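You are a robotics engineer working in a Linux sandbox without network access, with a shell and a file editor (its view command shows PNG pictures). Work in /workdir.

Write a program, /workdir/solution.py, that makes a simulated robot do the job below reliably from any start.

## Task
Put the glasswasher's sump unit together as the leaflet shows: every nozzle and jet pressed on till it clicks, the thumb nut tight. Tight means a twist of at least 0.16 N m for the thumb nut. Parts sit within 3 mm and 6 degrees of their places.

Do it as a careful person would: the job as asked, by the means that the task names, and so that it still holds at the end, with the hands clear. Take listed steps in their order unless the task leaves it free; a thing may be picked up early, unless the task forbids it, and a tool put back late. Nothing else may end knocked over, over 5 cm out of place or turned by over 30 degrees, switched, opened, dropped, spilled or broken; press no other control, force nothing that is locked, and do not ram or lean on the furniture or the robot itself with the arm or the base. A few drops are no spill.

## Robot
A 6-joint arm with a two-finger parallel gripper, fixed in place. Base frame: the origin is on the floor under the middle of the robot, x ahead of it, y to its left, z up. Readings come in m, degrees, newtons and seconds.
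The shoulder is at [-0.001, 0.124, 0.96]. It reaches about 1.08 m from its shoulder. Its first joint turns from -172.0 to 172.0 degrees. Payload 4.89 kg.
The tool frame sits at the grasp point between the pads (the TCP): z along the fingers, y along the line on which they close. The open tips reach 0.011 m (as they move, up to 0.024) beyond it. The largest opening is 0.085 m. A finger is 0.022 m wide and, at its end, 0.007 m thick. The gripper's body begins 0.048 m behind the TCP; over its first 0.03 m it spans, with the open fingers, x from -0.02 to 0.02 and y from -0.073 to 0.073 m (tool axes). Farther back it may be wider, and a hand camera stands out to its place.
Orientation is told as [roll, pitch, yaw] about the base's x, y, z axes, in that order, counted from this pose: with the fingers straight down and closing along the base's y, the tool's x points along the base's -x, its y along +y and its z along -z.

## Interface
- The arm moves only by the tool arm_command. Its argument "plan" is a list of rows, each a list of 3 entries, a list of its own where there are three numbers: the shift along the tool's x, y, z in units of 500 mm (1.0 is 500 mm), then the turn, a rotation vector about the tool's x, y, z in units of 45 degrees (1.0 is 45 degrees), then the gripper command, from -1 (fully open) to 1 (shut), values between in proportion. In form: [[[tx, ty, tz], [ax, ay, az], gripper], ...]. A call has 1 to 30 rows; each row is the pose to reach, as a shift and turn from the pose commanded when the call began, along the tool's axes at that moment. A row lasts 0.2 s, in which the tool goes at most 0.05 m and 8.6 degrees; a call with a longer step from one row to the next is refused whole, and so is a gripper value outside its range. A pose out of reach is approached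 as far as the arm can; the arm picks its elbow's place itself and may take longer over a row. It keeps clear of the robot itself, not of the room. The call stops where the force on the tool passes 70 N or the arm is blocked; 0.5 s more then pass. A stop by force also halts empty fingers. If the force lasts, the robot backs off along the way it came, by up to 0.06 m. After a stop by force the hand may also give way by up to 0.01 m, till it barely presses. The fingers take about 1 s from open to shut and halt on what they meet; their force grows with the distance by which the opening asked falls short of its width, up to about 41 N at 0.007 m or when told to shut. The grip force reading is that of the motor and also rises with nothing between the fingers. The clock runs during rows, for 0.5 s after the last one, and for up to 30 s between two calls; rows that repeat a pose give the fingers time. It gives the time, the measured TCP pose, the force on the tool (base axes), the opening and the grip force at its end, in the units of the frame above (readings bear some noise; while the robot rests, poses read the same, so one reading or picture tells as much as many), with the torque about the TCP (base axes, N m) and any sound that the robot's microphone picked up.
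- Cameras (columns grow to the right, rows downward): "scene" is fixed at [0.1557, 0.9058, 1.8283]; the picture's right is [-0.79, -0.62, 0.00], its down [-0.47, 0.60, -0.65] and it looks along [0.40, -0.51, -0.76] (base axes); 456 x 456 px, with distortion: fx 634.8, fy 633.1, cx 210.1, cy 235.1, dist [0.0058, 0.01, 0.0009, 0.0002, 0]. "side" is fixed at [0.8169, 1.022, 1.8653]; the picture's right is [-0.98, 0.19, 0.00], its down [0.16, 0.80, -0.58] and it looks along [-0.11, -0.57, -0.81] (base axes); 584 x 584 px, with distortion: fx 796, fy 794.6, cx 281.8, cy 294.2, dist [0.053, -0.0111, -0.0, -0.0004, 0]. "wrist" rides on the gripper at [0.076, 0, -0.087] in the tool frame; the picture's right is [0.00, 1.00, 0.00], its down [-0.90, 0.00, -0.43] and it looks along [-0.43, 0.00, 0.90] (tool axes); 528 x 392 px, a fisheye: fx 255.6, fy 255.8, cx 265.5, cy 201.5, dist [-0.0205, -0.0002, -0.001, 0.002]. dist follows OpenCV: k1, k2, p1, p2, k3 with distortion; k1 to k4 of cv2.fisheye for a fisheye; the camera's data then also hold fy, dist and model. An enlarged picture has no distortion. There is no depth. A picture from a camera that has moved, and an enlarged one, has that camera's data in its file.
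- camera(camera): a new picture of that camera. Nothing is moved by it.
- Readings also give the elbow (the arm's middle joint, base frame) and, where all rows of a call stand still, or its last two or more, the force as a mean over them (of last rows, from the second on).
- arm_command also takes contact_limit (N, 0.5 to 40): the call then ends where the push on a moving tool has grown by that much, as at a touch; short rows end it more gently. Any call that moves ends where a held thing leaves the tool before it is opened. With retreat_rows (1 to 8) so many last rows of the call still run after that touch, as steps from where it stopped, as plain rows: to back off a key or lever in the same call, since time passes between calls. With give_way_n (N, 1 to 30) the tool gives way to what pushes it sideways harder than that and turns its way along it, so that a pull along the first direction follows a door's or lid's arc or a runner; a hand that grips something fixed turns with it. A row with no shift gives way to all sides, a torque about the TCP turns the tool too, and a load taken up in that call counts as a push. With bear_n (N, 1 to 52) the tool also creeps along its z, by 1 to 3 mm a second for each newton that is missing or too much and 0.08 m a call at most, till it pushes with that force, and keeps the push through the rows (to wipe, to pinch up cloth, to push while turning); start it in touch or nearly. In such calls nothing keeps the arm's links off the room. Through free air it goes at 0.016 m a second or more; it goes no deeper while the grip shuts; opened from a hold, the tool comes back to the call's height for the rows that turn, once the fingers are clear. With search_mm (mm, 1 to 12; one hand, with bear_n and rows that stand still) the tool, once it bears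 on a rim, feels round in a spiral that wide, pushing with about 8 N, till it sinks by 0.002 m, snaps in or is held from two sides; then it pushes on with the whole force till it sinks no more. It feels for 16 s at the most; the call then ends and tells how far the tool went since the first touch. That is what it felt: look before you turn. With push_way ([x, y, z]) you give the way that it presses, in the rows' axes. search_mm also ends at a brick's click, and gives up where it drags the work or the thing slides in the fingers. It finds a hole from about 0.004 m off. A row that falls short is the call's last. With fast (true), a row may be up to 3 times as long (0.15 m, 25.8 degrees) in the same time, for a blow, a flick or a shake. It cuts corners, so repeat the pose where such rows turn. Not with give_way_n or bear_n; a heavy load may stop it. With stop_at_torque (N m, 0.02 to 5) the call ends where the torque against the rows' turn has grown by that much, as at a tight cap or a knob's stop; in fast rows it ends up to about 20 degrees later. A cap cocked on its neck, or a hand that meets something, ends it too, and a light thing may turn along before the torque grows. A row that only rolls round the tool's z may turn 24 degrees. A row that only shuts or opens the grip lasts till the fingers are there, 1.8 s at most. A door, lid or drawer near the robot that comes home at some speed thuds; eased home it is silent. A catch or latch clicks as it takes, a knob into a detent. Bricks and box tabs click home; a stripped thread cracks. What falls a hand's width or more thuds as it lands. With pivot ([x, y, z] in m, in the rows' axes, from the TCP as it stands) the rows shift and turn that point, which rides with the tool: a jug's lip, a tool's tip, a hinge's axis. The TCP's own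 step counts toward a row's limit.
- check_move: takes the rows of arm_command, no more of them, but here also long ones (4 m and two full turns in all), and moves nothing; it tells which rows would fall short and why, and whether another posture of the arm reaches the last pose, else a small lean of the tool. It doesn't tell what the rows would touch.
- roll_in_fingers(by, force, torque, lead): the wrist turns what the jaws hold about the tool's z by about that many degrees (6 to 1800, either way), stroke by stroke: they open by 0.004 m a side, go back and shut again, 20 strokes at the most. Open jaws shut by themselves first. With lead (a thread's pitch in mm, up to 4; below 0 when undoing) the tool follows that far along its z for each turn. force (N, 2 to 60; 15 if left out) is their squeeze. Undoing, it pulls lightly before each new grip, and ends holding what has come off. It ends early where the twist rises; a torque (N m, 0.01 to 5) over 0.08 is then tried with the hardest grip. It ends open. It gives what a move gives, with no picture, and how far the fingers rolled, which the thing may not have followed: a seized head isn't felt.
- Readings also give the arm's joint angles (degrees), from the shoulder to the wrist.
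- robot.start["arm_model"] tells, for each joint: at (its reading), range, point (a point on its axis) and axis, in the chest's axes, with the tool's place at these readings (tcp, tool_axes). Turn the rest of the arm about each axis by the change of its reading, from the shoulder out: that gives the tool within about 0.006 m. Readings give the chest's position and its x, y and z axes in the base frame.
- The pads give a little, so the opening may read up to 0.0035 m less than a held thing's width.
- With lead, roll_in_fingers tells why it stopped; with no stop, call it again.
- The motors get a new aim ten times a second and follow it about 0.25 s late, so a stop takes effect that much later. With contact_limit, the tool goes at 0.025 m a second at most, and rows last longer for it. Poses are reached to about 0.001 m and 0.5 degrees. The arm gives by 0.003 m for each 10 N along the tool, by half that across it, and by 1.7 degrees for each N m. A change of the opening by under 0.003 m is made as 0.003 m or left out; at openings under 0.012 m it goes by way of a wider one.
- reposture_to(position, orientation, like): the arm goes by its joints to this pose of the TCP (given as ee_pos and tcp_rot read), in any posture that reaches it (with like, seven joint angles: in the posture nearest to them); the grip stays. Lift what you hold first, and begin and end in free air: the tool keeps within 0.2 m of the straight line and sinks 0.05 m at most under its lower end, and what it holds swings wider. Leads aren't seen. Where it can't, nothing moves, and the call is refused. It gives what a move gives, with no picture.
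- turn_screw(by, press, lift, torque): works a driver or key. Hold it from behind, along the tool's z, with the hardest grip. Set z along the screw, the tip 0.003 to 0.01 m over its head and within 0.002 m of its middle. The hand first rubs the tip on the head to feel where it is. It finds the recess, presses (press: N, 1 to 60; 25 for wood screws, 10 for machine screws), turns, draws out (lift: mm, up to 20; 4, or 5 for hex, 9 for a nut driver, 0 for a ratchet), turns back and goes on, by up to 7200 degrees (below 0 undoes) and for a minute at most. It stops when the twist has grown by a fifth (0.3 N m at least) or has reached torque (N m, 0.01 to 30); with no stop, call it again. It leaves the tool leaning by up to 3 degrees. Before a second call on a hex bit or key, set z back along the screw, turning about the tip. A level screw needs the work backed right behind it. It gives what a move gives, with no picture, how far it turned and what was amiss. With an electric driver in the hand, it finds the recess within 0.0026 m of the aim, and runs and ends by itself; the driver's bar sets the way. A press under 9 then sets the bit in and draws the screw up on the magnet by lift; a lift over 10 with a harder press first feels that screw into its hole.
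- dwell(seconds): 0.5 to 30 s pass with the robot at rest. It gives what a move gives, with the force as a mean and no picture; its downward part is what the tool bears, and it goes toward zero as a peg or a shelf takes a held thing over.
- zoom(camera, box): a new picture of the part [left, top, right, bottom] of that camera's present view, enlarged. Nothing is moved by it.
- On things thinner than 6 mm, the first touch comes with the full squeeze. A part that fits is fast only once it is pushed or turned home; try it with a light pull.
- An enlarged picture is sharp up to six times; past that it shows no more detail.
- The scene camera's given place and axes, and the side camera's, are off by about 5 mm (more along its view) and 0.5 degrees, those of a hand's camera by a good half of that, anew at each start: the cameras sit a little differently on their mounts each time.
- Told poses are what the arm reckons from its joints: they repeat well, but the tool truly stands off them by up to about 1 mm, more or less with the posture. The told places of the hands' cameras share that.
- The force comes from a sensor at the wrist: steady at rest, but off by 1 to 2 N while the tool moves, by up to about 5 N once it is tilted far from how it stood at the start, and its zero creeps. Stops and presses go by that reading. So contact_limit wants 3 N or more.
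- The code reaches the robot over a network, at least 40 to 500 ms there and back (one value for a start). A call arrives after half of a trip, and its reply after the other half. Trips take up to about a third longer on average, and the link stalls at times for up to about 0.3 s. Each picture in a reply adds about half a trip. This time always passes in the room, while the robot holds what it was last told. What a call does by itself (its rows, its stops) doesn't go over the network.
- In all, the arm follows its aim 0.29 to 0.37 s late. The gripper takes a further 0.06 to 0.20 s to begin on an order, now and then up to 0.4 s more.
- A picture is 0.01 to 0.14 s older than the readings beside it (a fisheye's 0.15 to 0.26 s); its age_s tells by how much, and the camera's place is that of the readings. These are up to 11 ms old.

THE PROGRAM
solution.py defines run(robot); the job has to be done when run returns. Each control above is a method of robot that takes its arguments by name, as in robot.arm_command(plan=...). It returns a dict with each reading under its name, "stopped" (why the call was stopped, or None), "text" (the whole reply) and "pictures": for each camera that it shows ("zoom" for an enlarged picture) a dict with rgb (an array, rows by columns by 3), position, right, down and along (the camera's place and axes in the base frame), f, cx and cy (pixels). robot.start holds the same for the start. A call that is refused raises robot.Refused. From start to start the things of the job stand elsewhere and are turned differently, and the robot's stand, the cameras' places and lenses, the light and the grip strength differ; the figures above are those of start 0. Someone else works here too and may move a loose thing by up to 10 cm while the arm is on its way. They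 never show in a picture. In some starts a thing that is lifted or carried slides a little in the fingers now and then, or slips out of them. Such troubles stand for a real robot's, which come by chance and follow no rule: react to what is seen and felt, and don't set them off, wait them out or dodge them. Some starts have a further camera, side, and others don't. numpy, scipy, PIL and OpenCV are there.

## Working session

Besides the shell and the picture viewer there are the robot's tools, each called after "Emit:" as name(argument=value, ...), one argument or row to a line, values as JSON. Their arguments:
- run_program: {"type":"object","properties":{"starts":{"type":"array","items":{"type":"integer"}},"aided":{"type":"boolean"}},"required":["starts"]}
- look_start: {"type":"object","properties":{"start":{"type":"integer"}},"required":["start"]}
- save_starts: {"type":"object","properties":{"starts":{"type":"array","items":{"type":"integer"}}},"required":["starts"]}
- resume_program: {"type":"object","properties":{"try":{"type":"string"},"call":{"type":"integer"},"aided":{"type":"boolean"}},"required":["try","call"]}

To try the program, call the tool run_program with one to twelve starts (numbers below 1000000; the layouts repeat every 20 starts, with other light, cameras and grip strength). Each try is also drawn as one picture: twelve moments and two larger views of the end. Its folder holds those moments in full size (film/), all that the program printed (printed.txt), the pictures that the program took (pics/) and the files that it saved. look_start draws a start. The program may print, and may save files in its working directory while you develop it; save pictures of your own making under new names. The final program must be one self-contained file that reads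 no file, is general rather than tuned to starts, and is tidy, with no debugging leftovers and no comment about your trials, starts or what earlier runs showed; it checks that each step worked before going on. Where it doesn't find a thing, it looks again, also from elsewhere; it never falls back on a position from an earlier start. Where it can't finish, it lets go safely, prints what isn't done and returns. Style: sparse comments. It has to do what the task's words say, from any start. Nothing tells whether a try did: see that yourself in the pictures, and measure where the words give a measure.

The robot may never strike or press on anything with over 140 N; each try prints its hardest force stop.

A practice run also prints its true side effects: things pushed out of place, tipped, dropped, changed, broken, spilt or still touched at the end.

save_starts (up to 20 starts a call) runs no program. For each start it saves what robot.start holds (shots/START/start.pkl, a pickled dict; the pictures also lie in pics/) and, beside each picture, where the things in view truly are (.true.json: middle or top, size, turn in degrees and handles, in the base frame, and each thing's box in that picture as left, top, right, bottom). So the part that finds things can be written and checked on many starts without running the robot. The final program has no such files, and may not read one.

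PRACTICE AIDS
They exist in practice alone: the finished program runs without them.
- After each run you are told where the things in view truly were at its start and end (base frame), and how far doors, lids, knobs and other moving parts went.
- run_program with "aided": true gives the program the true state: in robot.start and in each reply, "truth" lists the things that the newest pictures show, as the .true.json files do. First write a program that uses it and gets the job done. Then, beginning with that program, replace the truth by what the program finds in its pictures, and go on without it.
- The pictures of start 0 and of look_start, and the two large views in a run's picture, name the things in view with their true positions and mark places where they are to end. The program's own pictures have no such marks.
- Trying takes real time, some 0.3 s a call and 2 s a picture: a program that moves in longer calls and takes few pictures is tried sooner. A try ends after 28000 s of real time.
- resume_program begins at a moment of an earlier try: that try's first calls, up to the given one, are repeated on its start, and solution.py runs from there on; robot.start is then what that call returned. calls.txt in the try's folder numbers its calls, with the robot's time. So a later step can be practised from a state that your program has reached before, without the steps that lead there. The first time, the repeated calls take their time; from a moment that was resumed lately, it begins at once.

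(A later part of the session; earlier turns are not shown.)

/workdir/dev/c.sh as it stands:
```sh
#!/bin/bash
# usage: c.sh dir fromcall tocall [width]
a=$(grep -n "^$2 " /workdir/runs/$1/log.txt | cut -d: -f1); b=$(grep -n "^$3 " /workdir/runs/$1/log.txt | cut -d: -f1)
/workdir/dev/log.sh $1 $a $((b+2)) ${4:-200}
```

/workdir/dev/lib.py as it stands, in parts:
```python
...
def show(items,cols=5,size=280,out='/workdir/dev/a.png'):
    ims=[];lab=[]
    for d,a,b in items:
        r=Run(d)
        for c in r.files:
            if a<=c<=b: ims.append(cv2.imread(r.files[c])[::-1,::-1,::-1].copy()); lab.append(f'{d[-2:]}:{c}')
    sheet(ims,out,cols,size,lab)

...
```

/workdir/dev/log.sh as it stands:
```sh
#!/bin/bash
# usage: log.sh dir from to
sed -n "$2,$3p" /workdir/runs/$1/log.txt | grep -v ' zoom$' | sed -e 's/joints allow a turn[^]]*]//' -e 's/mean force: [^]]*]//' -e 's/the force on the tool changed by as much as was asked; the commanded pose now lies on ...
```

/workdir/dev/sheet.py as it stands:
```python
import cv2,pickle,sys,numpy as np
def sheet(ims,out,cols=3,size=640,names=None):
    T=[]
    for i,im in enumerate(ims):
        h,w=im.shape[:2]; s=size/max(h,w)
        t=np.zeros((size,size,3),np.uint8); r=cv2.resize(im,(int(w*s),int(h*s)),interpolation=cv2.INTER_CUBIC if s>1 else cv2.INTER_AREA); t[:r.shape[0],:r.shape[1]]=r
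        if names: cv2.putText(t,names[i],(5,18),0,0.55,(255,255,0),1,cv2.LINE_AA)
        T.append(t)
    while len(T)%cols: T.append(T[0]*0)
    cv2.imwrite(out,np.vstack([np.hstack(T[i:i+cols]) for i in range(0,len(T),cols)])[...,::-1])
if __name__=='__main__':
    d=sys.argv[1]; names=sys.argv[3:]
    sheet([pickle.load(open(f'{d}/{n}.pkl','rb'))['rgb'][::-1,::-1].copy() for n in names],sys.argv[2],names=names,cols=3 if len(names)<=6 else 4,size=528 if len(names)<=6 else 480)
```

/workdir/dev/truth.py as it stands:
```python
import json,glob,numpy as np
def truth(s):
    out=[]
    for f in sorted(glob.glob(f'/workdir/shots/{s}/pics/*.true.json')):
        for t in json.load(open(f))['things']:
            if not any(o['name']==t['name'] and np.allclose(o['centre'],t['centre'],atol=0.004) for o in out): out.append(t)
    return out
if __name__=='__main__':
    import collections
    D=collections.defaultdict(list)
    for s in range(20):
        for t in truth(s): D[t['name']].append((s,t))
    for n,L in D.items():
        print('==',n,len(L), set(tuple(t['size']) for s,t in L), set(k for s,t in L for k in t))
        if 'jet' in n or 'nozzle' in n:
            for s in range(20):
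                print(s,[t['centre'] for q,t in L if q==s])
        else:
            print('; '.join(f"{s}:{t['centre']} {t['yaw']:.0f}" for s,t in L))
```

Emit:
run_program(
  starts=[55,56,57,58,59,43],
)

```text
start 55: the program ran to its end; ended at 1240 s after 706 calls; force stops 0; side effects: none; picture: runs/030_start55/film.png
truly, at the start (base frame, m): sump plate middle [0.496, -0.377, 0.799], turned -135.0 degrees; fine filter middle [0.411, -0.614, 0.744], turned -135.0 degrees; scrap strainer middle [0.111, -0.653, 0.74], turned -157.0 degrees; overflow pipe middle [0.309, -0.708, 0.751], turned -135.0 degrees; bearing ring middle [0.699, -0.278, 0.736], turned -137.0 degrees; wash arm middle [0.74, -0.125, 0.739], turned 133.0 degrees; spacer bush middle [0.368, -0.273, 0.728], turned -49.0 degrees; rinse arm middle [0.69, -0.171, 0.737], turned 133.0 degrees; bearing ring middle [0.648, -0.223, 0.736], turned -137.0 degrees; wash nozzle middle [0.094, -0.537, 0.728], turned 161.0 degrees; wash nozzle middle [0.56, -0.548, 0.728], turned 108.0 degrees; wash nozzle middle [0.214, -0.497, 0.734], turned 44.0 degrees; wash nozzle middle [0.252, -0.812, 0.728], turned -98.0 degrees; rinse jet middle [0.295, -0.373, 0.728], turned 79.0 degrees; rinse jet middle [0.2, -0.766, 0.728], turned 115.0 degrees; rinse jet middle [0.172, -0.488, 0.728], turned -158.0 degrees
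truly, at the end (base frame, m): sump plate middle [0.496, -0.377, 0.799], turned -135.0 degrees; fine filter middle [0.415, -0.529, 0.75], turned 10.0 degrees; scrap strainer middle [0.111, -0.653, 0.74], turned -157.0 degrees; overflow pipe middle [0.4, -0.401, 0.767], turned -130.0 degrees; bearing ring middle [0.699, -0.278, 0.736], turned -137.0 degrees; wash arm middle [0.74, -0.125, 0.739], turned 133.0 degrees; spacer bush middle [0.368, -0.273, 0.728], turned -49.0 degrees; rinse arm middle [0.69, -0.171, 0.737], turned 133.0 degrees; bearing ring middle [0.648, -0.223, 0.736], turned -137.0 degrees; wash nozzle middle [0.094, -0.537, 0.728], turned 161.0 degrees; wash nozzle middle [0.56, -0.548, 0.728], turned 108.0 degrees; wash nozzle middle [0.214, -0.497, 0.734], turned 44.0 degrees; wash nozzle middle [0.252, -0.812, 0.728], turned -98.0 degrees; rinse jet middle [0.295, -0.373, 0.728], turned 79.0 degrees; rinse jet middle [0.2, -0.766, 0.728], turned 115.0 degrees; rinse jet middle [0.172, -0.488, 0.728], turned -158.0 degrees
Trying again: the fine filter slipped out of the fingers
Trying again: the fine filter doesn't lie as it seemed
Trying again: the fine filter doesn't lie as it seemed
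Trying again: the fine filter isn't where it was
Trying again: the fine filter isn't where it was
Trying again: the fine filter isn't where it was
Trying again: the fine filter isn't where it was
Trying again: the fine filter isn't where it was
Trying again: the fine filter isn't where it was
Trying again: the fine filter isn't where it was
Trying again: the fine filter isn't where it was
Trying again: the fine filter isn't where it was
Trying again: the fine filter isn't where it was
Trying again: the fine filter isn't where it was
Trying again: the fine filter isn't where it was
Trying again: the fine filter isn't where it was
Trying again: the fine filter isn't where it was
Trying again: the fine filter isn't where it was
Trying again: the fine filter isn't where it was
Trying again: the fine filter isn't where it was
Not done: the fine filter couldn't be fitted.
Not fitted: fine filter, scrap strainer, bearing ring, wash arm, wash nozzle, wash nozzle, wash nozzle, wash nozzle, spacer bush, rinse arm, bearing ring, thumb nut, rinse jet, rinse jet, rinse jet, rinse jet

start 56: the program ran to its end; ended at 1415 s after 838 calls; force stops 0; side effects: none; picture: runs/030_start56/film.png
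truly, at the start (base frame, m): sump plate middle [0.617, 0.234, 0.799], turned -90.0 degrees; fine filter middle [0.725, 0.006, 0.744], turned -90.0 degrees; scrap strainer middle [0.736, -0.223, 0.74], turned -13.0 degrees; overflow pipe middle [0.494, -0.229, 0.745], turned 117.0 degrees; bearing ring middle [0.733, 0.442, 0.736], turned -89.0 degrees; wash arm middle [0.646, 0.575, 0.739], turned -179.0 degrees; spacer bush middle [0.514, 0.425, 0.734], turned -103.0 degrees; rinse arm middle [0.647, 0.507, 0.737], turned -179.0 degrees; bearing ring middle [0.658, 0.441, 0.736], turned -89.0 degrees; wash nozzle middle [0.665, -0.212, 0.728], turned -17.0 degrees; wash nozzle middle [0.598, -0.231, 0.728], turned 175.0 degrees; wash nozzle middle [0.477, 0.173, 0.728], turned 179.0 degrees; wash nozzle middle [0.446, -0.161, 0.728], turned -180.0 degrees; rinse jet middle [0.452, 0.219, 0.728], turned -134.0 degrees; rinse jet middle [0.457, 0.366, 0.728], turned 58.0 degrees; rinse jet middle [0.488, -0.117, 0.734], turned -22.0 degrees
truly, at the end (base frame, m): sump plate middle [0.617, 0.234, 0.799], turned -90.0 degrees; fine filter middle [0.568, 0.319, 0.76], turned -53.0 degrees; scrap strainer middle [0.568, 0.319, 0.774], turned 37.0 degrees; overflow pipe middle [0.567, 0.149, 0.767], turned 133.0 degrees; bearing ring middle [0.731, 0.439, 0.736], turned -89.0 degrees; wash arm middle [0.617, 0.233, 0.813], turned 93.0 degrees; spacer bush middle [0.514, 0.425, 0.734], turned -103.0 degrees; rinse arm middle [0.648, 0.508, 0.737], turned -179.0 degrees; bearing ring middle [0.616, 0.234, 0.797], turned -104.0 degrees; wash nozzle middle [0.624, 0.118, 0.826], turned -63.0 degrees; wash nozzle middle [0.561, -0.012, 0.734], turned -150.0 degrees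; wash nozzle middle [0.62, 0.173, 0.826], turned 103.0 degrees; wash nozzle middle [0.613, 0.293, 0.826], turned -40.0 degrees; rinse jet middle [0.452, 0.219, 0.728], turned -134.0 degrees; rinse jet middle [0.457, 0.366, 0.728], turned 58.0 degrees; rinse jet middle [0.488, -0.117, 0.734], turned -22.0 degrees
Trying again: the overflow pipe slipped out of the fingers
Trying again: the fine filter has slid in the fingers
Trying again: the bearing ring slipped out of the fingers
Trying again: the wash arm slipped out of the fingers
Trying again: the wash nozzle has slid in the fingers
Trying again: the wash nozzle has slid in the fingers
Trying again: the wash nozzle doesn't lie as it seemed
Trying again: the wash nozzle isn't where it was
Trying again: the wash nozzle isn't where it was
Trying again: the wash nozzle doesn't lie as it seemed
Trying again: the wash nozzle missed its peg
Trying again: the wash nozzle doesn't lie as it seemed
Trying again: the wash nozzle isn't where it was
Trying again: there is no room to take the wash nozzle
Trying again: the wash nozzle isn't where it was
Trying again: the wash nozzle isn't where it was
Trying again: the wash nozzle isn't where it was
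Trying again: the wash nozzle doesn't lie as it seemed
Trying again: the wash nozzle isn't where it was
Trying again: the wash nozzle isn't where it was
Trying again: the wash nozzle doesn't lie as it seemed
Trying again: the wash nozzle doesn't lie as it seemed
Trying again: the wash nozzle doesn't lie as it seemed
Trying again: the wash nozzle doesn't lie as it seemed
Not done: the wash nozzle couldn't be fitted.
Not fitted: wash nozzle, spacer bush, rinse arm, bearing ring, thumb nut, rinse jet, rinse jet, rinse jet, rinse jet

start 57: the program ran to its end; ended at 2966 s after 774 calls; force stops 0; side effects: none; picture: runs/030_start57/film.png
truly, at the start (base frame, m): sump plate middle [0.667, 0.034, 0.799], turned -90.0 degrees; fine filter middle [0.775, -0.194, 0.744], turned -90.0 degrees; scrap strainer middle [0.659, -0.424, 0.74], turned -34.0 degrees; overflow pipe middle [0.769, -0.332, 0.751], turned -90.0 degrees; bearing ring middle [0.754, 0.254, 0.736], turned -86.0 degrees; wash arm middle [0.66, 0.382, 0.739], turned -176.0 degrees; spacer bush middle [0.745, 0.46, 0.728], turned -153.0 degrees; rinse arm middle [0.665, 0.314, 0.737], turned -176.0 degrees; bearing ring middle [0.679, 0.249, 0.736], turned -86.0 degrees; wash nozzle middle [0.484, 0.03, 0.728], turned 159.0 degrees; wash nozzle middle [0.532, -0.002, 0.728], turned 20.0 degrees; wash nozzle middle [0.49, -0.041, 0.728], turned 59.0 degrees; wash nozzle middle [0.504, -0.194, 0.728], turned -47.0 degrees; rinse jet middle [0.865, 0.039, 0.728], turned 100.0 degrees; rinse jet middle [0.503, -0.085, 0.728], turned -62.0 degrees; rinse jet middle [0.491, -0.296, 0.728], turned 19.0 degrees
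truly, at the end (base frame, m): sump plate middle [0.667, 0.034, 0.799], turned -90.0 degrees; fine filter middle [0.618, 0.119, 0.76], turned -80.0 degrees; scrap strainer middle [0.618, 0.119, 0.774], turned -11.0 degrees; overflow pipe middle [0.618, -0.051, 0.767], turned -79.0 degrees; bearing ring middle [0.754, 0.254, 0.736], turned -86.0 degrees; wash arm middle [0.665, 0.215, 0.747], turned 151.0 degrees; spacer bush middle [0.745, 0.46, 0.728], turned -153.0 degrees; rinse arm middle [0.664, 0.315, 0.737], turned -176.0 degrees; bearing ring middle [0.667, 0.034, 0.797], turned -108.0 degrees; wash nozzle middle [0.484, 0.03, 0.728], turned 159.0 degrees; wash nozzle middle [0.532, -0.002, 0.728], turned 20.0 degrees; wash nozzle middle [0.49, -0.041, 0.728], turned 59.0 degrees; wash nozzle middle [0.504, -0.194, 0.728], turned -47.0 degrees; rinse jet middle [0.865, 0.039, 0.728], turned 100.0 degrees; rinse jet middle [0.503, -0.085, 0.728], turned -62.0 degrees; rinse jet middle [0.491, -0.296, 0.728], turned 19.0 degrees
Trying again: the overflow pipe didn't go on
Trying again: the scrap strainer slipped out of the fingers
Trying again: the wash arm slipped out of the fingers
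Trying again: there is no room to take the wash arm
Trying again: there is no room to take the wash arm
Trying again: the wash arm isn't where it was
Trying again: there is no room to take the wash arm
Trying again: the wash arm isn't where it was
Trying again: the wash arm isn't where it was
Trying again: there is no room to take the wash arm
Trying again: the wash arm isn't where it was
Trying again: there is no room to take the wash arm
Not done: no wash arm is to be seen.
Not fitted: wash arm, wash nozzle, wash nozzle, wash nozzle, wash nozzle, spacer bush, rinse arm, bearing ring, thumb nut, rinse jet, rinse jet, rinse jet, rinse jet

start 58: the program ran to its end; ended at 1752 s after 1031 calls; force stops 0; side effects: none; picture: runs/030_start58/film.png
truly, at the start (base frame, m): sump plate middle [0.617, 0.084, 0.799], turned -90.0 degrees; fine filter middle [0.725, -0.144, 0.744], turned -90.0 degrees; scrap strainer middle [0.845, -0.301, 0.74], turned 78.0 degrees; overflow pipe middle [0.761, -0.008, 0.745], turned -98.0 degrees; bearing ring middle [0.729, 0.304, 0.736], turned -92.0 degrees; wash arm middle [0.648, 0.44, 0.739], turned 178.0 degrees; spacer bush middle [0.765, 0.144, 0.728], turned -135.0 degrees; rinse arm middle [0.646, 0.372, 0.737], turned 178.0 degrees; bearing ring middle [0.654, 0.306, 0.736], turned -92.0 degrees; wash nozzle middle [0.462, -0.133, 0.728], turned 17.0 degrees; wash nozzle middle [0.585, -0.366, 0.728], turned 112.0 degrees; wash nozzle middle [0.437, -0.326, 0.728], turned -46.0 degrees; wash nozzle middle [0.528, -0.376, 0.728], turned -15.0 degrees; rinse jet middle [0.69, -0.403, 0.728], turned -104.0 degrees; rinse jet middle [0.456, -0.05, 0.728], turned -85.0 degrees; rinse jet middle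 [0.47, -0.01, 0.728], turned 128.0 degrees
truly, at the end (base frame, m): sump plate middle [0.617, 0.084, 0.799], turned -90.0 degrees; fine filter middle [0.567, 0.169, 0.76], turned 179.0 degrees; scrap strainer middle [0.568, 0.169, 0.774], turned 118.0 degrees; overflow pipe middle [0.567, -0.001, 0.767], turned -120.0 degrees; bearing ring middle [0.722, 0.285, 0.734], turned -45.0 degrees; wash arm middle [0.618, 0.084, 0.813], turned 125.0 degrees; spacer bush middle [0.616, 0.084, 0.832], turned -141.0 degrees; rinse arm middle [0.616, 0.084, 0.851], turned 117.0 degrees; bearing ring middle [0.617, 0.084, 0.797], turned -114.0 degrees; wash nozzle middle [0.652, 0.035, 0.826], turned -39.0 degrees; wash nozzle middle [0.583, 0.133, 0.826], turned -62.0 degrees; wash nozzle middle [0.551, 0.177, 0.826], turned 148.0 degrees; wash nozzle middle [0.684, -0.01, 0.826], turned -16.0 degrees; rinse jet middle [0.69, -0.403, 0.728], turned -104.0 degrees; rinse jet middle [0.456, -0.05, 0.728], turned -85.0 degrees; rinse jet middle [0.47, -0.01, 0.728], turned 128.0 degrees
Trying again: the overflow pipe slipped out of the fingers
Trying again: the fine filter slipped out of the fingers
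Trying again: the wash arm slipped out of the fingers
Trying again: the wash nozzle isn't where it was
Trying again: the rinse arm slipped out of the fingers
Trying again: the fingers didn't get the rinse arm
Trying again: the bearing ring isn't where it was
Trying again: the fingers didn't get the bearing ring
Trying again: the fingers didn't get the bearing ring
Trying again: the fingers didn't get the bearing ring
Trying again: the fingers didn't get the bearing ring
Trying again: the bearing ring isn't where it was
Trying again: the bearing ring isn't where it was
Trying again: the bearing ring doesn't lie as it seemed
Trying again: the bearing ring isn't where it was
Trying again: the bearing ring isn't where it was
Trying again: the bearing ring isn't where it was
Trying again: there is no room to take the bearing ring
Trying again: the bearing ring isn't where it was
Trying again: the bearing ring doesn't lie as it seemed
Trying again: the bearing ring doesn't lie as it seemed
Trying again: the bearing ring isn't where it was
Trying again: there is no room to take the bearing ring
Trying again: the bearing ring isn't where it was
Trying again: there is no room to take the bearing ring
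Trying again: the bearing ring isn't where it was
Not done: the bearing ring couldn't be fitted.
Not fitted: bearing ring, thumb nut, rinse jet, rinse jet, rinse jet, rinse jet

start 59: the program ran to its end; ended at 1834 s after 951 calls; force stops 0; side effects: arms spacer on the floor; picture: runs/030_start59/film.png
truly, at the start (base frame, m): sump plate middle [0.603, -0.256, 0.799], turned -136.0 degrees; fine filter middle [0.517, -0.508, 0.744], turned -135.0 degrees; scrap strainer middle [0.465, -0.561, 0.746], turned -135.0 degrees; overflow pipe middle [0.288, -0.595, 0.745], turned -114.0 degrees; bearing ring middle [0.827, -0.18, 0.736], turned -135.0 degrees; wash arm middle [0.862, -0.025, 0.739], turned 135.0 degrees; spacer bush middle [0.473, -0.151, 0.728], turned 103.0 degrees; rinse arm middle [0.814, -0.073, 0.737], turned 135.0 degrees; bearing ring middle [0.774, -0.127, 0.736], turned -135.0 degrees; wash nozzle middle [0.52, -0.707, 0.728], turned 88.0 degrees; wash nozzle middle [0.162, -0.452, 0.728], turned 126.0 degrees; wash nozzle middle [0.391, -0.23, 0.728], turned 43.0 degrees; wash nozzle middle [0.245, -0.455, 0.734], turned 145.0 degrees; rinse jet middle [0.675, -0.393, 0.728], turned -30.0 degrees; rinse jet middle [0.726, -0.411, 0.728], turned -27.0 degrees; rinse jet middle [0.278, -0.428, 0.734], turned 133.0 degrees
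truly, at the end (base frame, m): sump plate middle [0.603, -0.256, 0.799], turned -136.0 degrees; scrap strainer middle [0.629, -0.161, 0.774], turned -111.0 degrees; overflow pipe middle [0.508, -0.279, 0.767], turned -68.0 degrees; bearing ring middle [0.827, -0.18, 0.736], turned -135.0 degrees; wash arm middle [0.603, -0.256, 0.813], turned 44.0 degrees; spacer bush middle [0.622, -0.343, 0.008], turned 78.0 degrees; rinse arm middle [0.814, -0.073, 0.737], turned 135.0 degrees; bearing ring middle [0.603, -0.256, 0.797], turned -144.0 degrees; wash nozzle middle [0.52, -0.335, 0.826], turned 25.0 degrees; wash nozzle middle [0.686, -0.176, 0.826], turned -114.0 degrees; wash nozzle middle [0.56, -0.297, 0.826], turned -42.0 degrees; wash nozzle middle [0.646, -0.214, 0.826], turned -78.0 degrees; rinse jet middle [0.675, -0.393, 0.728], turned -30.0 degrees; rinse jet middle [0.726, -0.411, 0.728], turned -27.0 degrees; rinse jet middle [0.278, -0.428, 0.734], turned 133.0 degrees; rinse jet middle [0.361, -0.672, 0.728], turned 110.0 degrees
Trying again: the wash arm slipped out of the fingers
Trying again: the spacer bush slipped out of the fingers
Trying again: the fingers didn't get the spacer bush
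Trying again: the spacer bush doesn't lie as it seemed
Trying again: the spacer bush isn't where it was
Trying again: the spacer bush doesn't lie as it seemed
Trying again: the fingers didn't get the spacer bush
Trying again: the spacer bush doesn't lie as it seemed
Trying again: the spacer bush isn't where it was
Trying again: the spacer bush isn't where it was
Trying again: the spacer bush doesn't lie as it seemed
Trying again: the spacer bush isn't where it was
Trying again: there is no room to take the spacer bush
Trying again: the spacer bush doesn't lie as it seemed
Trying again: the spacer bush isn't where it was
Trying again: there is no room to take the spacer bush
Trying again: the spacer bush doesn't lie as it seemed
Trying again: the spacer bush doesn't lie as it seemed
Trying again: the spacer bush isn't where it was
Trying again: the spacer bush isn't where it was
Trying again: the spacer bush isn't where it was
Not done: the spacer bush couldn't be fitted.
Not fitted: spacer bush, rinse arm, bearing ring, thumb nut, rinse jet, rinse jet, rinse jet, rinse jet

start 43: the program ran to its end; ended at 649 s after 325 calls; force stops 0; side effects: none; picture: runs/030_start43/film.png
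truly, at the start (base frame, m): sump plate middle [0.617, 0.184, 0.799], turned -90.0 degrees; fine filter middle [0.723, -0.036, 0.744], turned -92.0 degrees; scrap strainer middle [0.721, -0.11, 0.746], turned -92.0 degrees; overflow pipe middle [0.759, -0.261, 0.745], turned -85.0 degrees; bearing ring middle [0.7, 0.402, 0.736], turned -88.0 degrees; wash arm middle [0.619, 0.529, 0.739], turned -172.0 degrees; spacer bush middle [0.46, 0.306, 0.728], turned -68.0 degrees; rinse arm middle [0.612, 0.465, 0.737], turned -178.0 degrees; bearing ring middle [0.625, 0.399, 0.736], turned -88.0 degrees; wash nozzle middle [0.485, -0.127, 0.734], turned -24.0 degrees; wash nozzle middle [0.774, 0.071, 0.728], turned 9.0 degrees; wash nozzle middle [0.899, -0.082, 0.728], turned 67.0 degrees; wash nozzle middle [0.431, -0.138, 0.728], turned 146.0 degrees; rinse jet middle [0.438, -0.025, 0.728], turned -44.0 degrees; rinse jet middle [0.472, 0.076, 0.728], turned -1.0 degrees; rinse jet middle [0.685, -0.272, 0.728], turned -9.0 degrees
truly, at the end (base frame, m): sump plate middle [0.617, 0.184, 0.799], turned -90.0 degrees; fine filter middle [0.568, 0.269, 0.76], turned -36.0 degrees; scrap strainer middle [0.568, 0.269, 0.774], turned 80.0 degrees; overflow pipe middle [0.567, 0.099, 0.767], turned 86.0 degrees; bearing ring middle [0.703, 0.418, 0.734], turned -86.0 degrees; wash arm middle [0.617, 0.184, 0.813], turned 90.0 degrees; spacer bush middle [0.46, 0.306, 0.728], turned -68.0 degrees; rinse arm middle [0.612, 0.465, 0.737], turned -178.0 degrees; bearing ring middle [0.617, 0.184, 0.797], turned -105.0 degrees; wash nozzle middle [0.485, -0.127, 0.734], turned -24.0 degrees; wash nozzle middle [0.769, 0.05, 0.728], turned 21.0 degrees; wash nozzle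 middle [0.431, -0.138, 0.728], turned 146.0 degrees; rinse jet middle [0.438, -0.025, 0.728], turned -44.0 degrees; rinse jet middle [0.472, 0.076, 0.728], turned -1.0 degrees; rinse jet middle [0.685, -0.272, 0.728], turned -9.0 degrees; rinse jet middle [0.498, -0.275, 0.728], turned 52.0 degrees
Trying again: the overflow pipe slipped out of the fingers
Trying again: the fine filter slipped out of the fingers
Trying again: the scrap strainer slipped out of the fingers
Trying again: the bearing ring slipped out of the fingers
Trying again: the wash arm slipped out of the fingers
Trying again: the fingers didn't get the wash arm
Trying again: the fingers didn't get the wash arm
Trying again: the wash nozzle slipped out of the fingers
Trying again: the hand was held up on its way
Trying again: the hand was held up on its way
Trying again: the hand was held up on its way
Trying again: the hand was held up on its way
Trying again: the hand was held up on its way
Trying again: the hand was held up on its way
Trying again: the hand was held up on its way
Trying again: the hand was held up on its way
Trying again: the hand was held up on its way
Trying again: the hand was held up on its way
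Trying again: the hand was held up on its way
Trying again: the hand was held up on its way
Trying again: the hand was held up on its way
Trying again: the hand was held up on its way
Trying again: the hand was held up on its way
Trying again: the hand was held up on its way
Trying again: the hand was held up on its way
Trying again: the hand was held up on its way
Trying again: the hand was held up on its way
Not done: the wash nozzle couldn't be fitted.
Not fitted: wash nozzle, wash nozzle, wash nozzle, wash nozzle, spacer bush, rinse arm, bearing ring, thumb nut, rinse jet, rinse jet, rinse jet, rinse jet
```

```bash
cd /workdir; python3 dev/sum.py 030 | cut -c1-1300; n=$(grep -n "held up" runs/030_start43/log.txt | head -1 | cut -d: -f1); dev/log.sh 030_start43 $((n-4)) $((n+5)) 330
```

```text
== 030_start43 37:RETRY DROP overflow pipe 4; 39:!overflow pipe slipped out of the fingers; 55:set(pipe 60 5 12.9); 74:held(pipe 0.47 [0.3 -0.1 -0.5] [0.2 0.1 0.0]); 87:RETRY DROP fine filter 8; 88:heard: thud; 89:!fine filter slipped out of the fingers; 123:RETRY DROP scrap strainer 8; 124:heard: thud; 125:!scrap strainer slipped out of the fingers; 128:inspect(strainer 0.39 [-1.4 -0.8 -0.0]); 132:inspect(strainer 0.46 [-0.4 2.5 0.1]); 160:RETRY DROP bearing ring 3; 162:!bearing ring slipped out of the fingers; 195:RETRY DROP wash arm 7; 197:!wash arm slipped out of the fingers; 213:!fingers didn't get the wash arm; 229:!fingers didn't get the wash arm; 249:held(arm 0.86 [-0.4 -1.2 0.8] [3.7 -0.3 1.6]); 263:RETRY DROP wash nozzle 4; 265:!wash nozzle slipped out of the fingers; 281:set(nozzle 60 79 10.8); 282:!hand was held up on its way; 283:set(nozzle 60 79 10.8); 284:!hand was held up on its way; 285:set(nozzle 60 79 10.8); 287:set(nozzle 60 79 10.8); (:heard:thud x5); (:set(nozzle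) x19); (:!handwashelduponitsway x19) 
== 030_start55 60:RETRY DROP fine filter 6; 61:heard: thud; 62:!fine filter slipped out of the fingers; 74:!fine filter doesn't lie as it seemed; 84:!fine filter doesn't lie as it seemed; 93:seen(filter 0.27 [-0.8 -0.9 0.0]); 93:!fine filter isn't where it was; 105:seen(filter 0.25 [-2.4 -2.1 -0.1]); 105:!fine filter isn't where it was; (:seen(filter) x17); (:!finefilterisn'twhereitwas x17) 
== 030_start56 46:RETRY DROP overflow pipe 4; 48:!overflow pipe slipped out of the fingers; 89:held(filter 0.77 [0.4 0.3 -6.1] [-0.1 0.1 0.0]); 89:!fine filter has slid in the fingers; 90:set(filter 0 0 24.7); 143:RETRY DROP bearing ring 6; 144:heard: thud; 145:!bearing ring slipped out of the fingers; 179:RETRY DROP wash arm 6; 180:heard: thud; 181:!wash arm slipped out of the fingers; 203:held(arm 0.83 [-1.1 3.0 1.4] [-10.5 -1.0 0.6]); 250:held(nozzle 0.63 [-0.2 -0.1 -2.6] [-0.0 -0.1 -0.0]); 250:!wash nozzle has slid in the fingers; 251:set(nozzle 0 0 37.2); 270:held(nozzle 0.62 [-0.1 -0.0 -4.3] [-0.0 0.6 -0.0]); 270:!wash nozzle has slid in the fingers; 271:set(nozzle 0 0 37.2); 310:set(nozzle 26 1 16.8); 353:set(nozzle 24 1 19.2); 365:!wash nozzle doesn't lie as it seemed; 368:seen(nozzle 0.25 [-0.6 -6.6 0.0]); 368:!wash nozzle isn't where it was; 379:seen(nozzle 0.09 [5.6 6.1 -0.0]); 379:!wash nozzle isn't where it was; 424:!wash nozzle doesn't lie as it seemed; 450:noclick; 452:depth -1.4; 453:!wash nozzle missed its peg; 551:RETRY there is no room to take the wash nozzle; (:held(nozzle) x3); (:set(nozzle) x5); (:!washnozzledoesn'tlieasitseemed x8); (:seen(nozzle) x8); (:!washnozzleisn'twhereitwas x8) 
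== 030_start57 43:left12.0; 45:left11.7; 61:!overflow pipe didn't go on; 104:RETRY DROP scrap strainer 2; 105:heard: thud; 106:!scrap strainer slipped out of the fingers; 122:seen(strainer 0.47 [-2.1 1.2 -0.1]); 126:set(strainer 28 0 31.6); 175:RETRY DROP wash arm 8; 176:heard: thud; 177:!wash arm slipped out of the fingers; 187:RETRY there is no room to take the wash arm; 197:RETRY there is no room to take the wash arm; 270:seen(arm 0.1 [-4.0 11.5 0.0]); 270:!wash arm isn't where it was; 415:seen(arm 0.07 [1.3 -9.8 0.0]); 415:!wash arm isn't where it was; (:left x8); (:RETRYthereisnoroomtotakethewasharm x5); (:seen(arm) x4); (:!washarmisn'twhereitwas x4) 
== 030_start58 37:RETRY DROP overflow pipe 3; 39:!overflow pipe slipped out of the fingers; 55:set(pipe 60 12 13.6); 87:RETRY DROP fine filter 6; 88:heard: thud; 89:!fine filter slipped out of the fingers; 166:RETRY DROP wash arm 7; 167:heard: thud; 168:!wash arm slipped out of the fingers; 188:held(arm 0.78 [-0.7 1.5 0.5] [-6.1 -0.3 0.0]); 222:seen(nozzle 0.04 [-8.9 4.1 0.0]); 222:!wash nozzle isn't where it was; 232:set(nozzle 10 0 29.5); 272:set(nozzle 10 0 41.5); 310:set(nozzle 18 1 29.5); 330:held(nozzle 0.7 [-0.8 0.1 2.1] [-0.1 -0.5 0.0]); 369:RETRY DROP rinse arm 6; 371:!rinse arm slipped out of the fingers; 395:!fingers didn't get the rinse arm; 416:held(arm 0.73 [-0.1 1.3 0.6] [-7.9 0.1 -0.3]); 425:seen(ring 0.23 [-6.3 -8.4 -0.0]); 425:!bearing ring isn't where it was; 435:!fingers didn't get the bearing ring; 445:!fingers didn't get the bearing ring; 507:seen(ring 0.13 [-7.5 -2.5 0.0]); 507:!bearing ring isn't where it was; 595:!bearing ring doesn't lie as it seemed; 685:RETRY there is no room to take the bearing ring; 786:!bearing ring doesn't lie as it seemed; 858:RETRY there is no room to take the bearing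 ring; (:heard:thud x3); (:seen(ring) x10); (:!bearingringisn'twhereitwas x10); (:!fingersdidn'tgetthebearingring x4); (:!bearingringdoesn'tlieasitseemed x3); (:RETR
== 030_start59 108:RETRY DROP wash arm 2; 109:heard: thud; 110:!wash arm slipped out of the fingers; 134:left60.8; 174:set(nozzle 0 0 34.8); 215:set(nozzle 10 0 39.4); 258:set(nozzle 10 0 33.5); 300:RETRY DROP spacer bush 5; 301:heard: thud,; 302:!spacer bush slipped out of the fingers; 324:seen(bush 0.45 [0.1 2.4 -0.0]); 329:!fingers didn't get the spacer bush; 381:!spacer bush doesn't lie as it seemed; 390:seen(bush 0.07 [-0.1 -7.1 -0.0]); 390:!spacer bush isn't where it was; 440:!spacer bush doesn't lie as it seemed; 453:!fingers didn't get the spacer bush; 514:!spacer bush isn't where it was; 629:inspect(bush 0.34 [-1.9 -0.5 40.0]); 677:RETRY there is no room to take the spacer bush; 777:RETRY there is no room to take the spacer bush; (:seen(bush) x12); (:!spacerbushdoesn'tlieasitseemed x7); (:!spacerbushisn'twhereitwas x8) 
280 mv 1 t=562 [774.3 66.7 748.0] [0.1 -42.3 -110.1] F [1.9 -1.3 -0.1] M [0.06 0.19 -0.16] w=20.0 |  
281 mv 3 t=563 [773.8 66.5 787.7] [0.1 -42.3 -110.1] F [1.7 -1.0 -1.2] M [-0.06 0.21 -0.16] w=20.0 | 
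# set down 60 79 10.8
282 mv 26 t=570 [552.0 -69.9 802.4] [0.0 59.8 -180.0] F [-2.0 0.7 1.1] M [-0.07 -0.06 -0.1] w=20.0 | out of reach approached as far as the arm can: row 24 (row 24: the arm would meet the robot's body; short by 0.016 m and 0.0 degrees) 
# RETRY the hand was held up on its way
283 mv 4 t=571 [552.1 -70.0 831.6] [0.0 59.8 180.0] F [-1.4 0.5 0.3] M [-0.04 -0.12 -0.12] w=20.0 | 
# set down 60 79 10.8
284 mv 7 t=573 [553.2 -69.9 802.6] [0.1 60.3 -179.9] F [-1.6 0.5 0.8] M [-0.07 -0.08 -0.11] w=20.0 | out of reach approached as far as the arm can: row 5 (row 5: the arm would meet the robot's body; short by 0.017 m and 0.0 degrees) 
# RETRY the hand was held up on its way
285 mv 4 t=575 [552.6 -69.4 831.8] [0.1 60.3 -179.9] F [-1.4 0.7 0.5] M [-0.06 -0.1 -0.15] w=20.0 | 
```

```bash
cd /workdir/dev && python3 -c "
from lib import *
show([('030_start55',70,74),('030_start55',82,84),('030_start55',93,93),('030_start56',294,306),('030_start56',344,368),('030_start58',425,432),('030_start59',311,313),('030_start59',321,334)],8,225)"; cd ..; dev/c.sh 030_start55 70 93 130 | grep "^#"
```

```text
# scan fine filter 1.50 q=0.53 at=[414.5 -523.9 725.3] d=[1.0 6.1 -12.0] r=[-0.8 15.2 24.2]
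# grasp 0 [5.0 0.0 38.0] 3.4
# other q=0.59 at=[431.1 -515.6 743.9] d=[16.6 12.6 18.6] r=[84.5 56.3 -132.1]
# seen q=0.59 at=[431.1 -515.6 743.9] d=[16.6 8.4 18.6] r=[84.5 56.3 -132.1]
# RETRY the fine filter doesn't lie as it seemed
# inspect fine filter q=0.22 at=[519.2 -280.9 745.3] d=[-1.4 -0.1 4.0] r=[-0.1 0.0 0.0]
# inspect fine filter q=0.20 at=[523.6 -279.7 741.3] d=[3.0 1.1 0.0] r=[0.5 -0.3 0.0]
# inspect fine filter q=0.21 at=[519.7 -281.5 743.3] d=[-0.9 -0.7 2.0] r=[-0.3 1.1 0.0]
# ---- fine filter
# grasp 33 [-14.0 0.0 23.0] 3.4
# other q=0.54 at=[403.8 -541.3 742.0] d=[-29.4 -27.8 -1.9] r=[26.8 15.8 -169.7]
# seen q=0.54 at=[403.8 -541.3 742.0] d=[-27.3 -25.7 -1.9] r=[26.8 15.8 -169.7]
# RETRY the fine filter doesn't lie as it seemed
# inspect fine filter q=0.22 at=[520.4 -280.3 743.3] d=[-0.2 0.6 2.0] r=[0.4 -0.4 -0.0]
# inspect fine filter q=0.23 at=[518.3 -282.0 745.3] d=[-2.3 -1.2 4.0] r=[-0.7 0.4 0.0]
# inspect fine filter q=0.23 at=[518.7 -281.5 741.3] d=[-1.9 -0.7 0.0] r=[-0.7 -0.2 -0.0]
# ---- fine filter
# grasp 10 [-17.0 0.0 20.0] 7.5
# other q=0.43 at=[416.0 -528.0 727.2] d=[13.0 14.2 -14.8] r=[27.1 -60.8 -35.8]
# seen q=0.27 at=[403.0 -542.2 742.0] d=[-0.8 -0.9 0.0] r=[0.0 0.0 -0.0]
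```

View /workdir/dev/a.png

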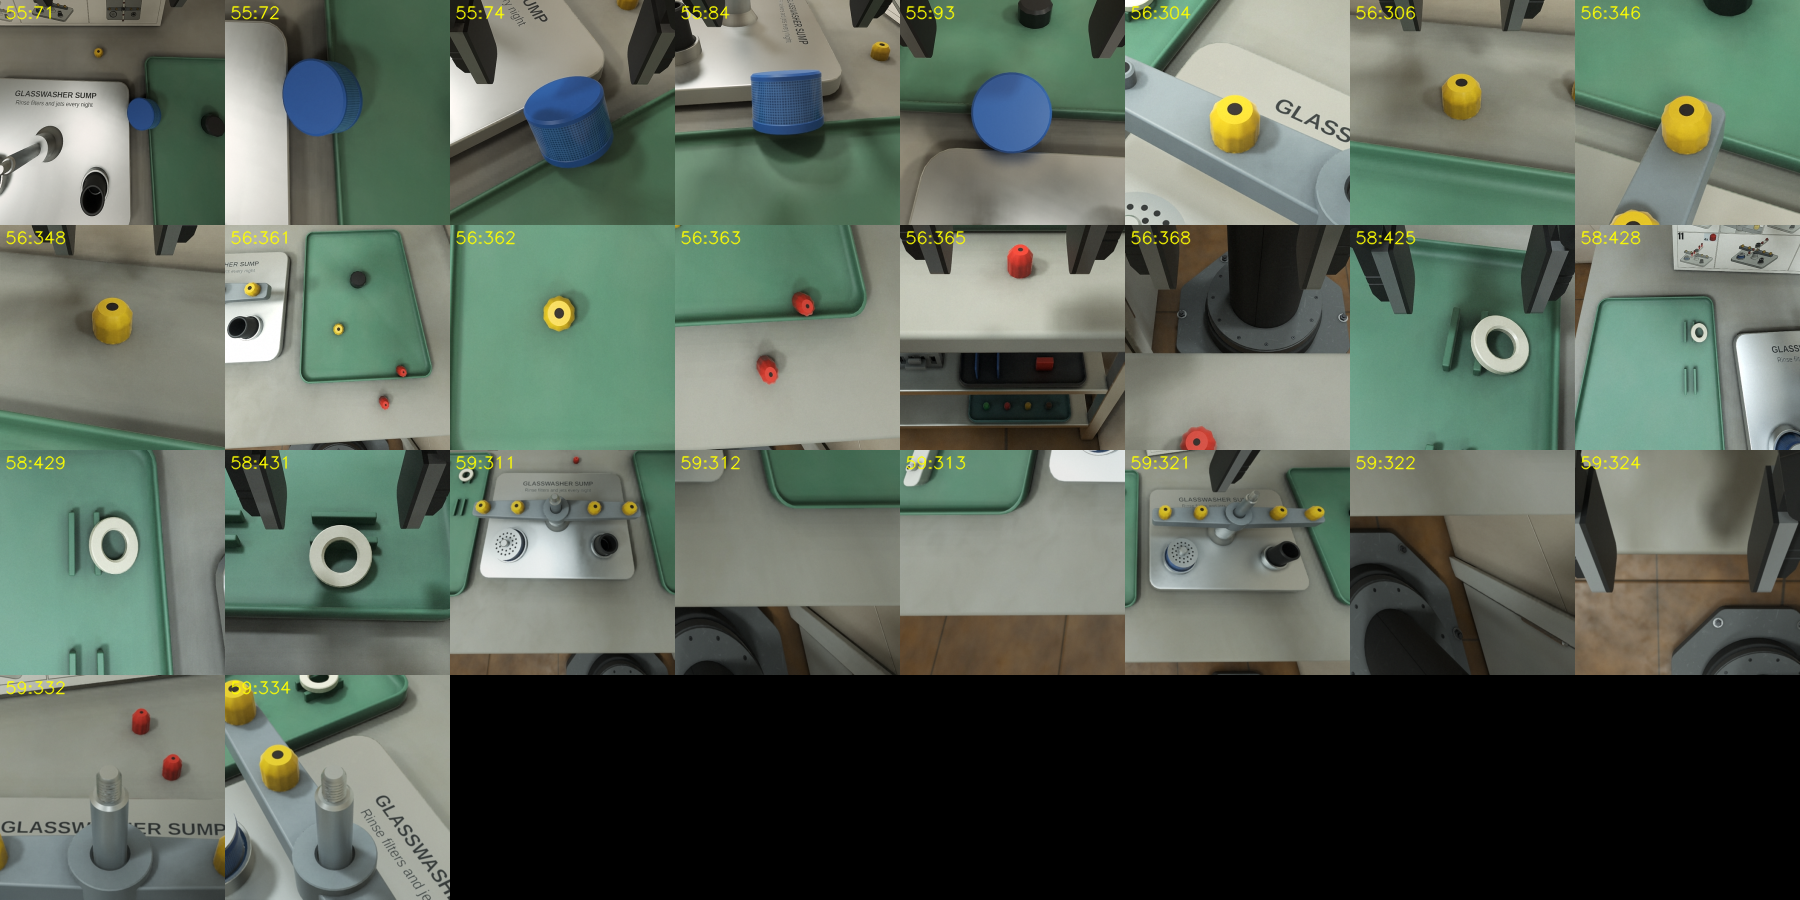

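```bash
cd /workdir && for s in 43 55 56 57 58 59; do echo -n "$s: "; grep "^# scan" runs/030_start$s/log.txt | awk '{print $4,$5,substr($6,3)}' | awk '!s[$1 int($2*10)]++' | head -16 | tr '\n' ';'; echo; done; dev/c.sh 030_start57 185 188 150; dev/c.sh 030_start57 38 46 170;  dev/c.sh 030_start57 61 70 170; grep -B2 "didn't get" runs/030_start43/log.txt runs/030_start58/log.txt | grep -o "w=.*" | tr '\n' ' '; grep -h "^# grasp.*\[3[0-9]\.0" runs/030*/log.txt
```

```text
43: pipe 1.37 0.77;pipe 1.47 0.69;filter 1.88 0.91;strainer 1.44 0.73;ring 1.64 0.80;arm 1.65 0.88;arm 1.53 0.95;arm 1.34 0.96;nozzle 1.66 0.79;
55: filter 1.50 0.53;filter 1.26 0.50;filter 1.05 0.49;filter 0.85 0.49;filter 0.59 0.48;filter 0.71 0.38;filter 0.69 0.43;filter 0.48 0.48;filter 0.31 0.46;filter 0.14 0.34;filter 0.26 0.40;filter 0.08 0.48;filter -0.14 0.41;filter -0.26 0.40;filter -0.45 0.43;filter -0.32 0.35;
56: bush 0.21 0.00;bush 0.87 0.46;bush 1.61 0.84;pipe 1.61 0.80;filter 1.62 0.79;ring 1.01 0.38;ring 1.53 1.00;arm 1.68 0.99;nozzle 1.62 0.98;nozzle 1.44 0.99;nozzle 1.23 0.98;nozzle 1.04 0.99;nozzle 1.38 0.99;nozzle 0.86 0.77;nozzle 0.98 0.58;nozzle 0.68 0.43;
57: strainer 1.00 0.55;strainer 0.79 0.33;strainer 1.76 0.98;arm 1.35 0.44;arm 1.17 0.45;arm 0.89 0.37;arm 0.73 0.21;arm 0.93 0.39;arm 0.69 0.41;arm 0.58 0.27;arm 0.23 0.00;arm 0.19 0.00;arm 0.47 0.33;arm 0.32 0.00;arm 1.40 0.61;arm 0.07 0.32;
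58: pipe 1.32 0.58;pipe 1.52 0.72;filter 1.87 0.92;arm 1.77 1.03;nozzle 1.75 0.90;nozzle 1.61 0.95;nozzle 1.83 0.98;arm 1.39 0.74;ring 1.65 0.83;ring 1.47 0.84;ring 1.27 0.83;ring 1.07 0.84;ring 0.85 0.83;ring 0.74 0.34;ring 0.32 0.00;ring 0.98 0.68;
59: arm 1.35 0.39;arm 1.75 0.98;nozzle 1.82 0.98;nozzle 1.63 0.98;bush 0.95 0.46;bush 0.83 0.56;bush 1.00 0.40;bush 1.17 0.62;bush 0.47 0.30;bush 0.71 0.47;bush 0.54 0.02;bush 0.37 0.05;bush 0.66 0.63;bush 0.28 0.11;
185 mv 17 t=327 [758.3 194.4 992.3] [0.0 0.0 0.4] F [0.6 1.1 0.6] M [-0.15 0.07 -0.03] w=85.2 | 
# scan wash arm 1.35 q=0.44 at=[660.2 230.8 675.7] d=[-9.2 9.2 -62.3] r=[22.0 -5.4 159.4]
# grasp
# RETRY there is no room to take the wash arm
188 mv 4 t=341 [758.4 194.3 1022.0] [0.0 0.0 0.4] F [-0.2 0.8 0.1] M [-0.11 -0.01 -0.01] w=85.2 | 
189 mv 12 t=344 [595.8 59.5 940.3] [0.0 0.3 -19.7] F [-0.5 0.4 0.6] M [-0.05 -0.07 0.0] w=85.2 | 
38 mv 10 t=66 [643.1 -66.6 831.7] [-0.2 0.1 -30.2] F [0.8 0.4 -0.2] M [-0.03 0.1 -0.01] w=31.7 | 
# seat q=0.82 at=[667.8 33.5 719.6] d=[0.3 -0.4 -0.2] r=[0.0 -0.0 0.0]
40 mv 6 t=68 [617.8 -51.8 819.3] [0.3 -0.1 -30.2] F [0.6 -0.3 -0.2] M [0.04 0.08 -0.01] w=31.7 | 
# held q=0.57 at=[0.8 -0.2 45.2] d=[0.6 -0.2 -0.8] r=[0.4 0.6 0.0]
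42 mv 3 t=70 [617.8 -51.7 805.7] [0.5 -0.8 -30.2] F [0.3 0.0 -0.2] M [0.0 0.03 -0.01] w=31.7 | 
43 mv 16 lim=4 t=72 [618.0 -52.0 799.0] [0.5 -0.8 -30.2] F [0.7 0.1 0.4] M [0.01 0.15 -0.01] w=31.7 |  stopped in row 8: TOUCH
# left 12.0
44 mv 1 t=73 [618.0 -51.7 801.9] [0.5 -0.8 -30.2] F [0.2 0.2 0.2] M [-0.03 0.03 -0.02] w=31.7 | 
45 mv 13 lim=4 t=75 [617.6 -51.9 798.7] [0.5 -0.8 -30.2] F [-0.7 0.9 0.4] M [-0.07 -0.1 -0.01] w=31.7 |  stopped in row 6: TOUCH
# left 11.7
46 mv 1 t=76 [617.5 -52.1 801.8] [0.5 -0.8 -30.2] F [0.2 0.2 0.5] M [-0.03 0.02 -0.01] w=31.7 | 
47 mv 13 lim=4 t=77 [618.0 -52.8 799.6] [0.5 -0.8 -30.2] F [-0.1 0.8 1.2] M [-0.05 0.01 -0.01] w=31.7 |  stopped in row 5: TOUCH
# left 12.6
61 mv 4 t=96 [618.2 -52.3 816.6] [0.5 -0.8 -30.2] F [-0.4 0.1 0.1] M [-0.01 -0.06 -0.02] w=31.2 | 
# RETRY the overflow pipe didn't go on
62 mv 4 t=98 [618.5 -52.2 846.2] [0.5 -0.8 -30.2] F [0.1 0.5 0.2] M [-0.07 0.01 -0.02] w=31.2 | 
# room 17.1
63 mv 6 t=100 [644.0 -66.4 831.7] [0.5 -0.8 -30.2] F [-0.1 0.4 0.7] M [-0.05 -0.02 0.0] w=31.2 | 
# seat q=0.80 at=[667.7 33.6 719.6] d=[0.3 -0.3 -0.2] r=[0.0 -0.0 0.0]
65 mv 6 t=102 [618.5 -51.8 819.4] [0.5 -0.8 -30.2] F [-0.1 1.1 0.5] M [-0.15 0.0 0.0] w=31.2 | 
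# held q=0.58 at=[0.9 -0.4 45.3] d=[0.1 -0.2 0.1] r=[-0.1 -0.0 0.0]
67 mv 3 t=104 [618.5 -51.6 806.6] [0.5 -0.8 -30.2] F [0.4 0.4 0.3] M [-0.05 0.06 -0.01] w=31.2 | 
68 mv 16 lim=4 t=106 [618.1 -51.8 798.6] [0.0 -0.6 -29.7] F [0.0 0.6 0.1] M [-0.03 0.01 -0.01] w=31.2 |  stopped in row 9: TOUCH
# left 11.5
69 mv 1 t=107 [618.2 -51.7 802.0] [0.0 -0.6 -29.7] F [0.2 0.7 0.0] M [-0.09 0.03 -0.02] w=31.2 | 
70 mv 13 lim=4 t=111 [618.0 -51.1 788.0] [0.1 -0.6 -29.7] F [0.0 0.2 0.4] M [-0.03 0.01 0.0] w=31.2 |  stopped in row 13: TOUCH
# left 0.9
71 mv 1 t=112 [618.0 -51.1 788.0] [0.0 -0.6 -29.7] F [0.2 0.3 0.5] M [-0.04 0.03 0.0] w=35.3 |  
w=43.2 | mean force: [0.36, -0.14, -0.9] joints allow a turn about the tool's z of: [150.0, -190.0] w=55.3 | mean force: [0.35, -0.13, -0.98] joints allow a turn about the tool's z of: [150.0, -190.0] w=31.1 | mean force: [0.09, 0.02, -0.39] joints allow a turn about the tool's z of: [150.0, -190.0] w=41.9 | mean force: [-0.22, 0.04, -0.55] joints allow a turn about the tool's z of: [150.0, -190.0] w=35.6 | mean force: [-0.34, -0.63, 0.97] joints allow a turn about the tool's z of: [160.0, -190.0] w=45.2 | mean force: [-0.31, -0.67, 0.86] joints allow a turn about the tool's z of: [160.0, -190.0] w=36.0 | mean force: [1.0, -1.46, 2.1] joints allow a turn about the tool's z of: [250.0, -90.0] w=46.4 | mean force: [-0.03, -0.8, 0.92] joints allow a turn about the tool's z of: [250.0, -90.0] w=36.0 | mean force: [1.1, 0.24, 1.43] joints allow a turn about the tool's z of: [70.0, -280.0] w=46.4 | mean force: [-0.03, 0.04, 1.01] joints allow a turn about the tool's z of: [70.0, -280.0] w=36.0 | mean force: [0.8, -0.71, 1.51] joints allow a turn about the tool's z of: [240.0, -100.0] w=46.4 | mean force: [0.14, -0.42, 1.21] joints allow a turn about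 the tool's z of: [240.0, -100.0] w=36.0 | mean force: [0.65, -0.5, 0.99] joints allow a turn about the tool's z of: [70.0, -280.0] w=46.4 | mean force: [-0.13, -0.45, 0.6] joints allow a turn about the tool's z of: [70.0, -280.0] # grasp 0 [38.0, -0.0, 35.0] 6.0
```

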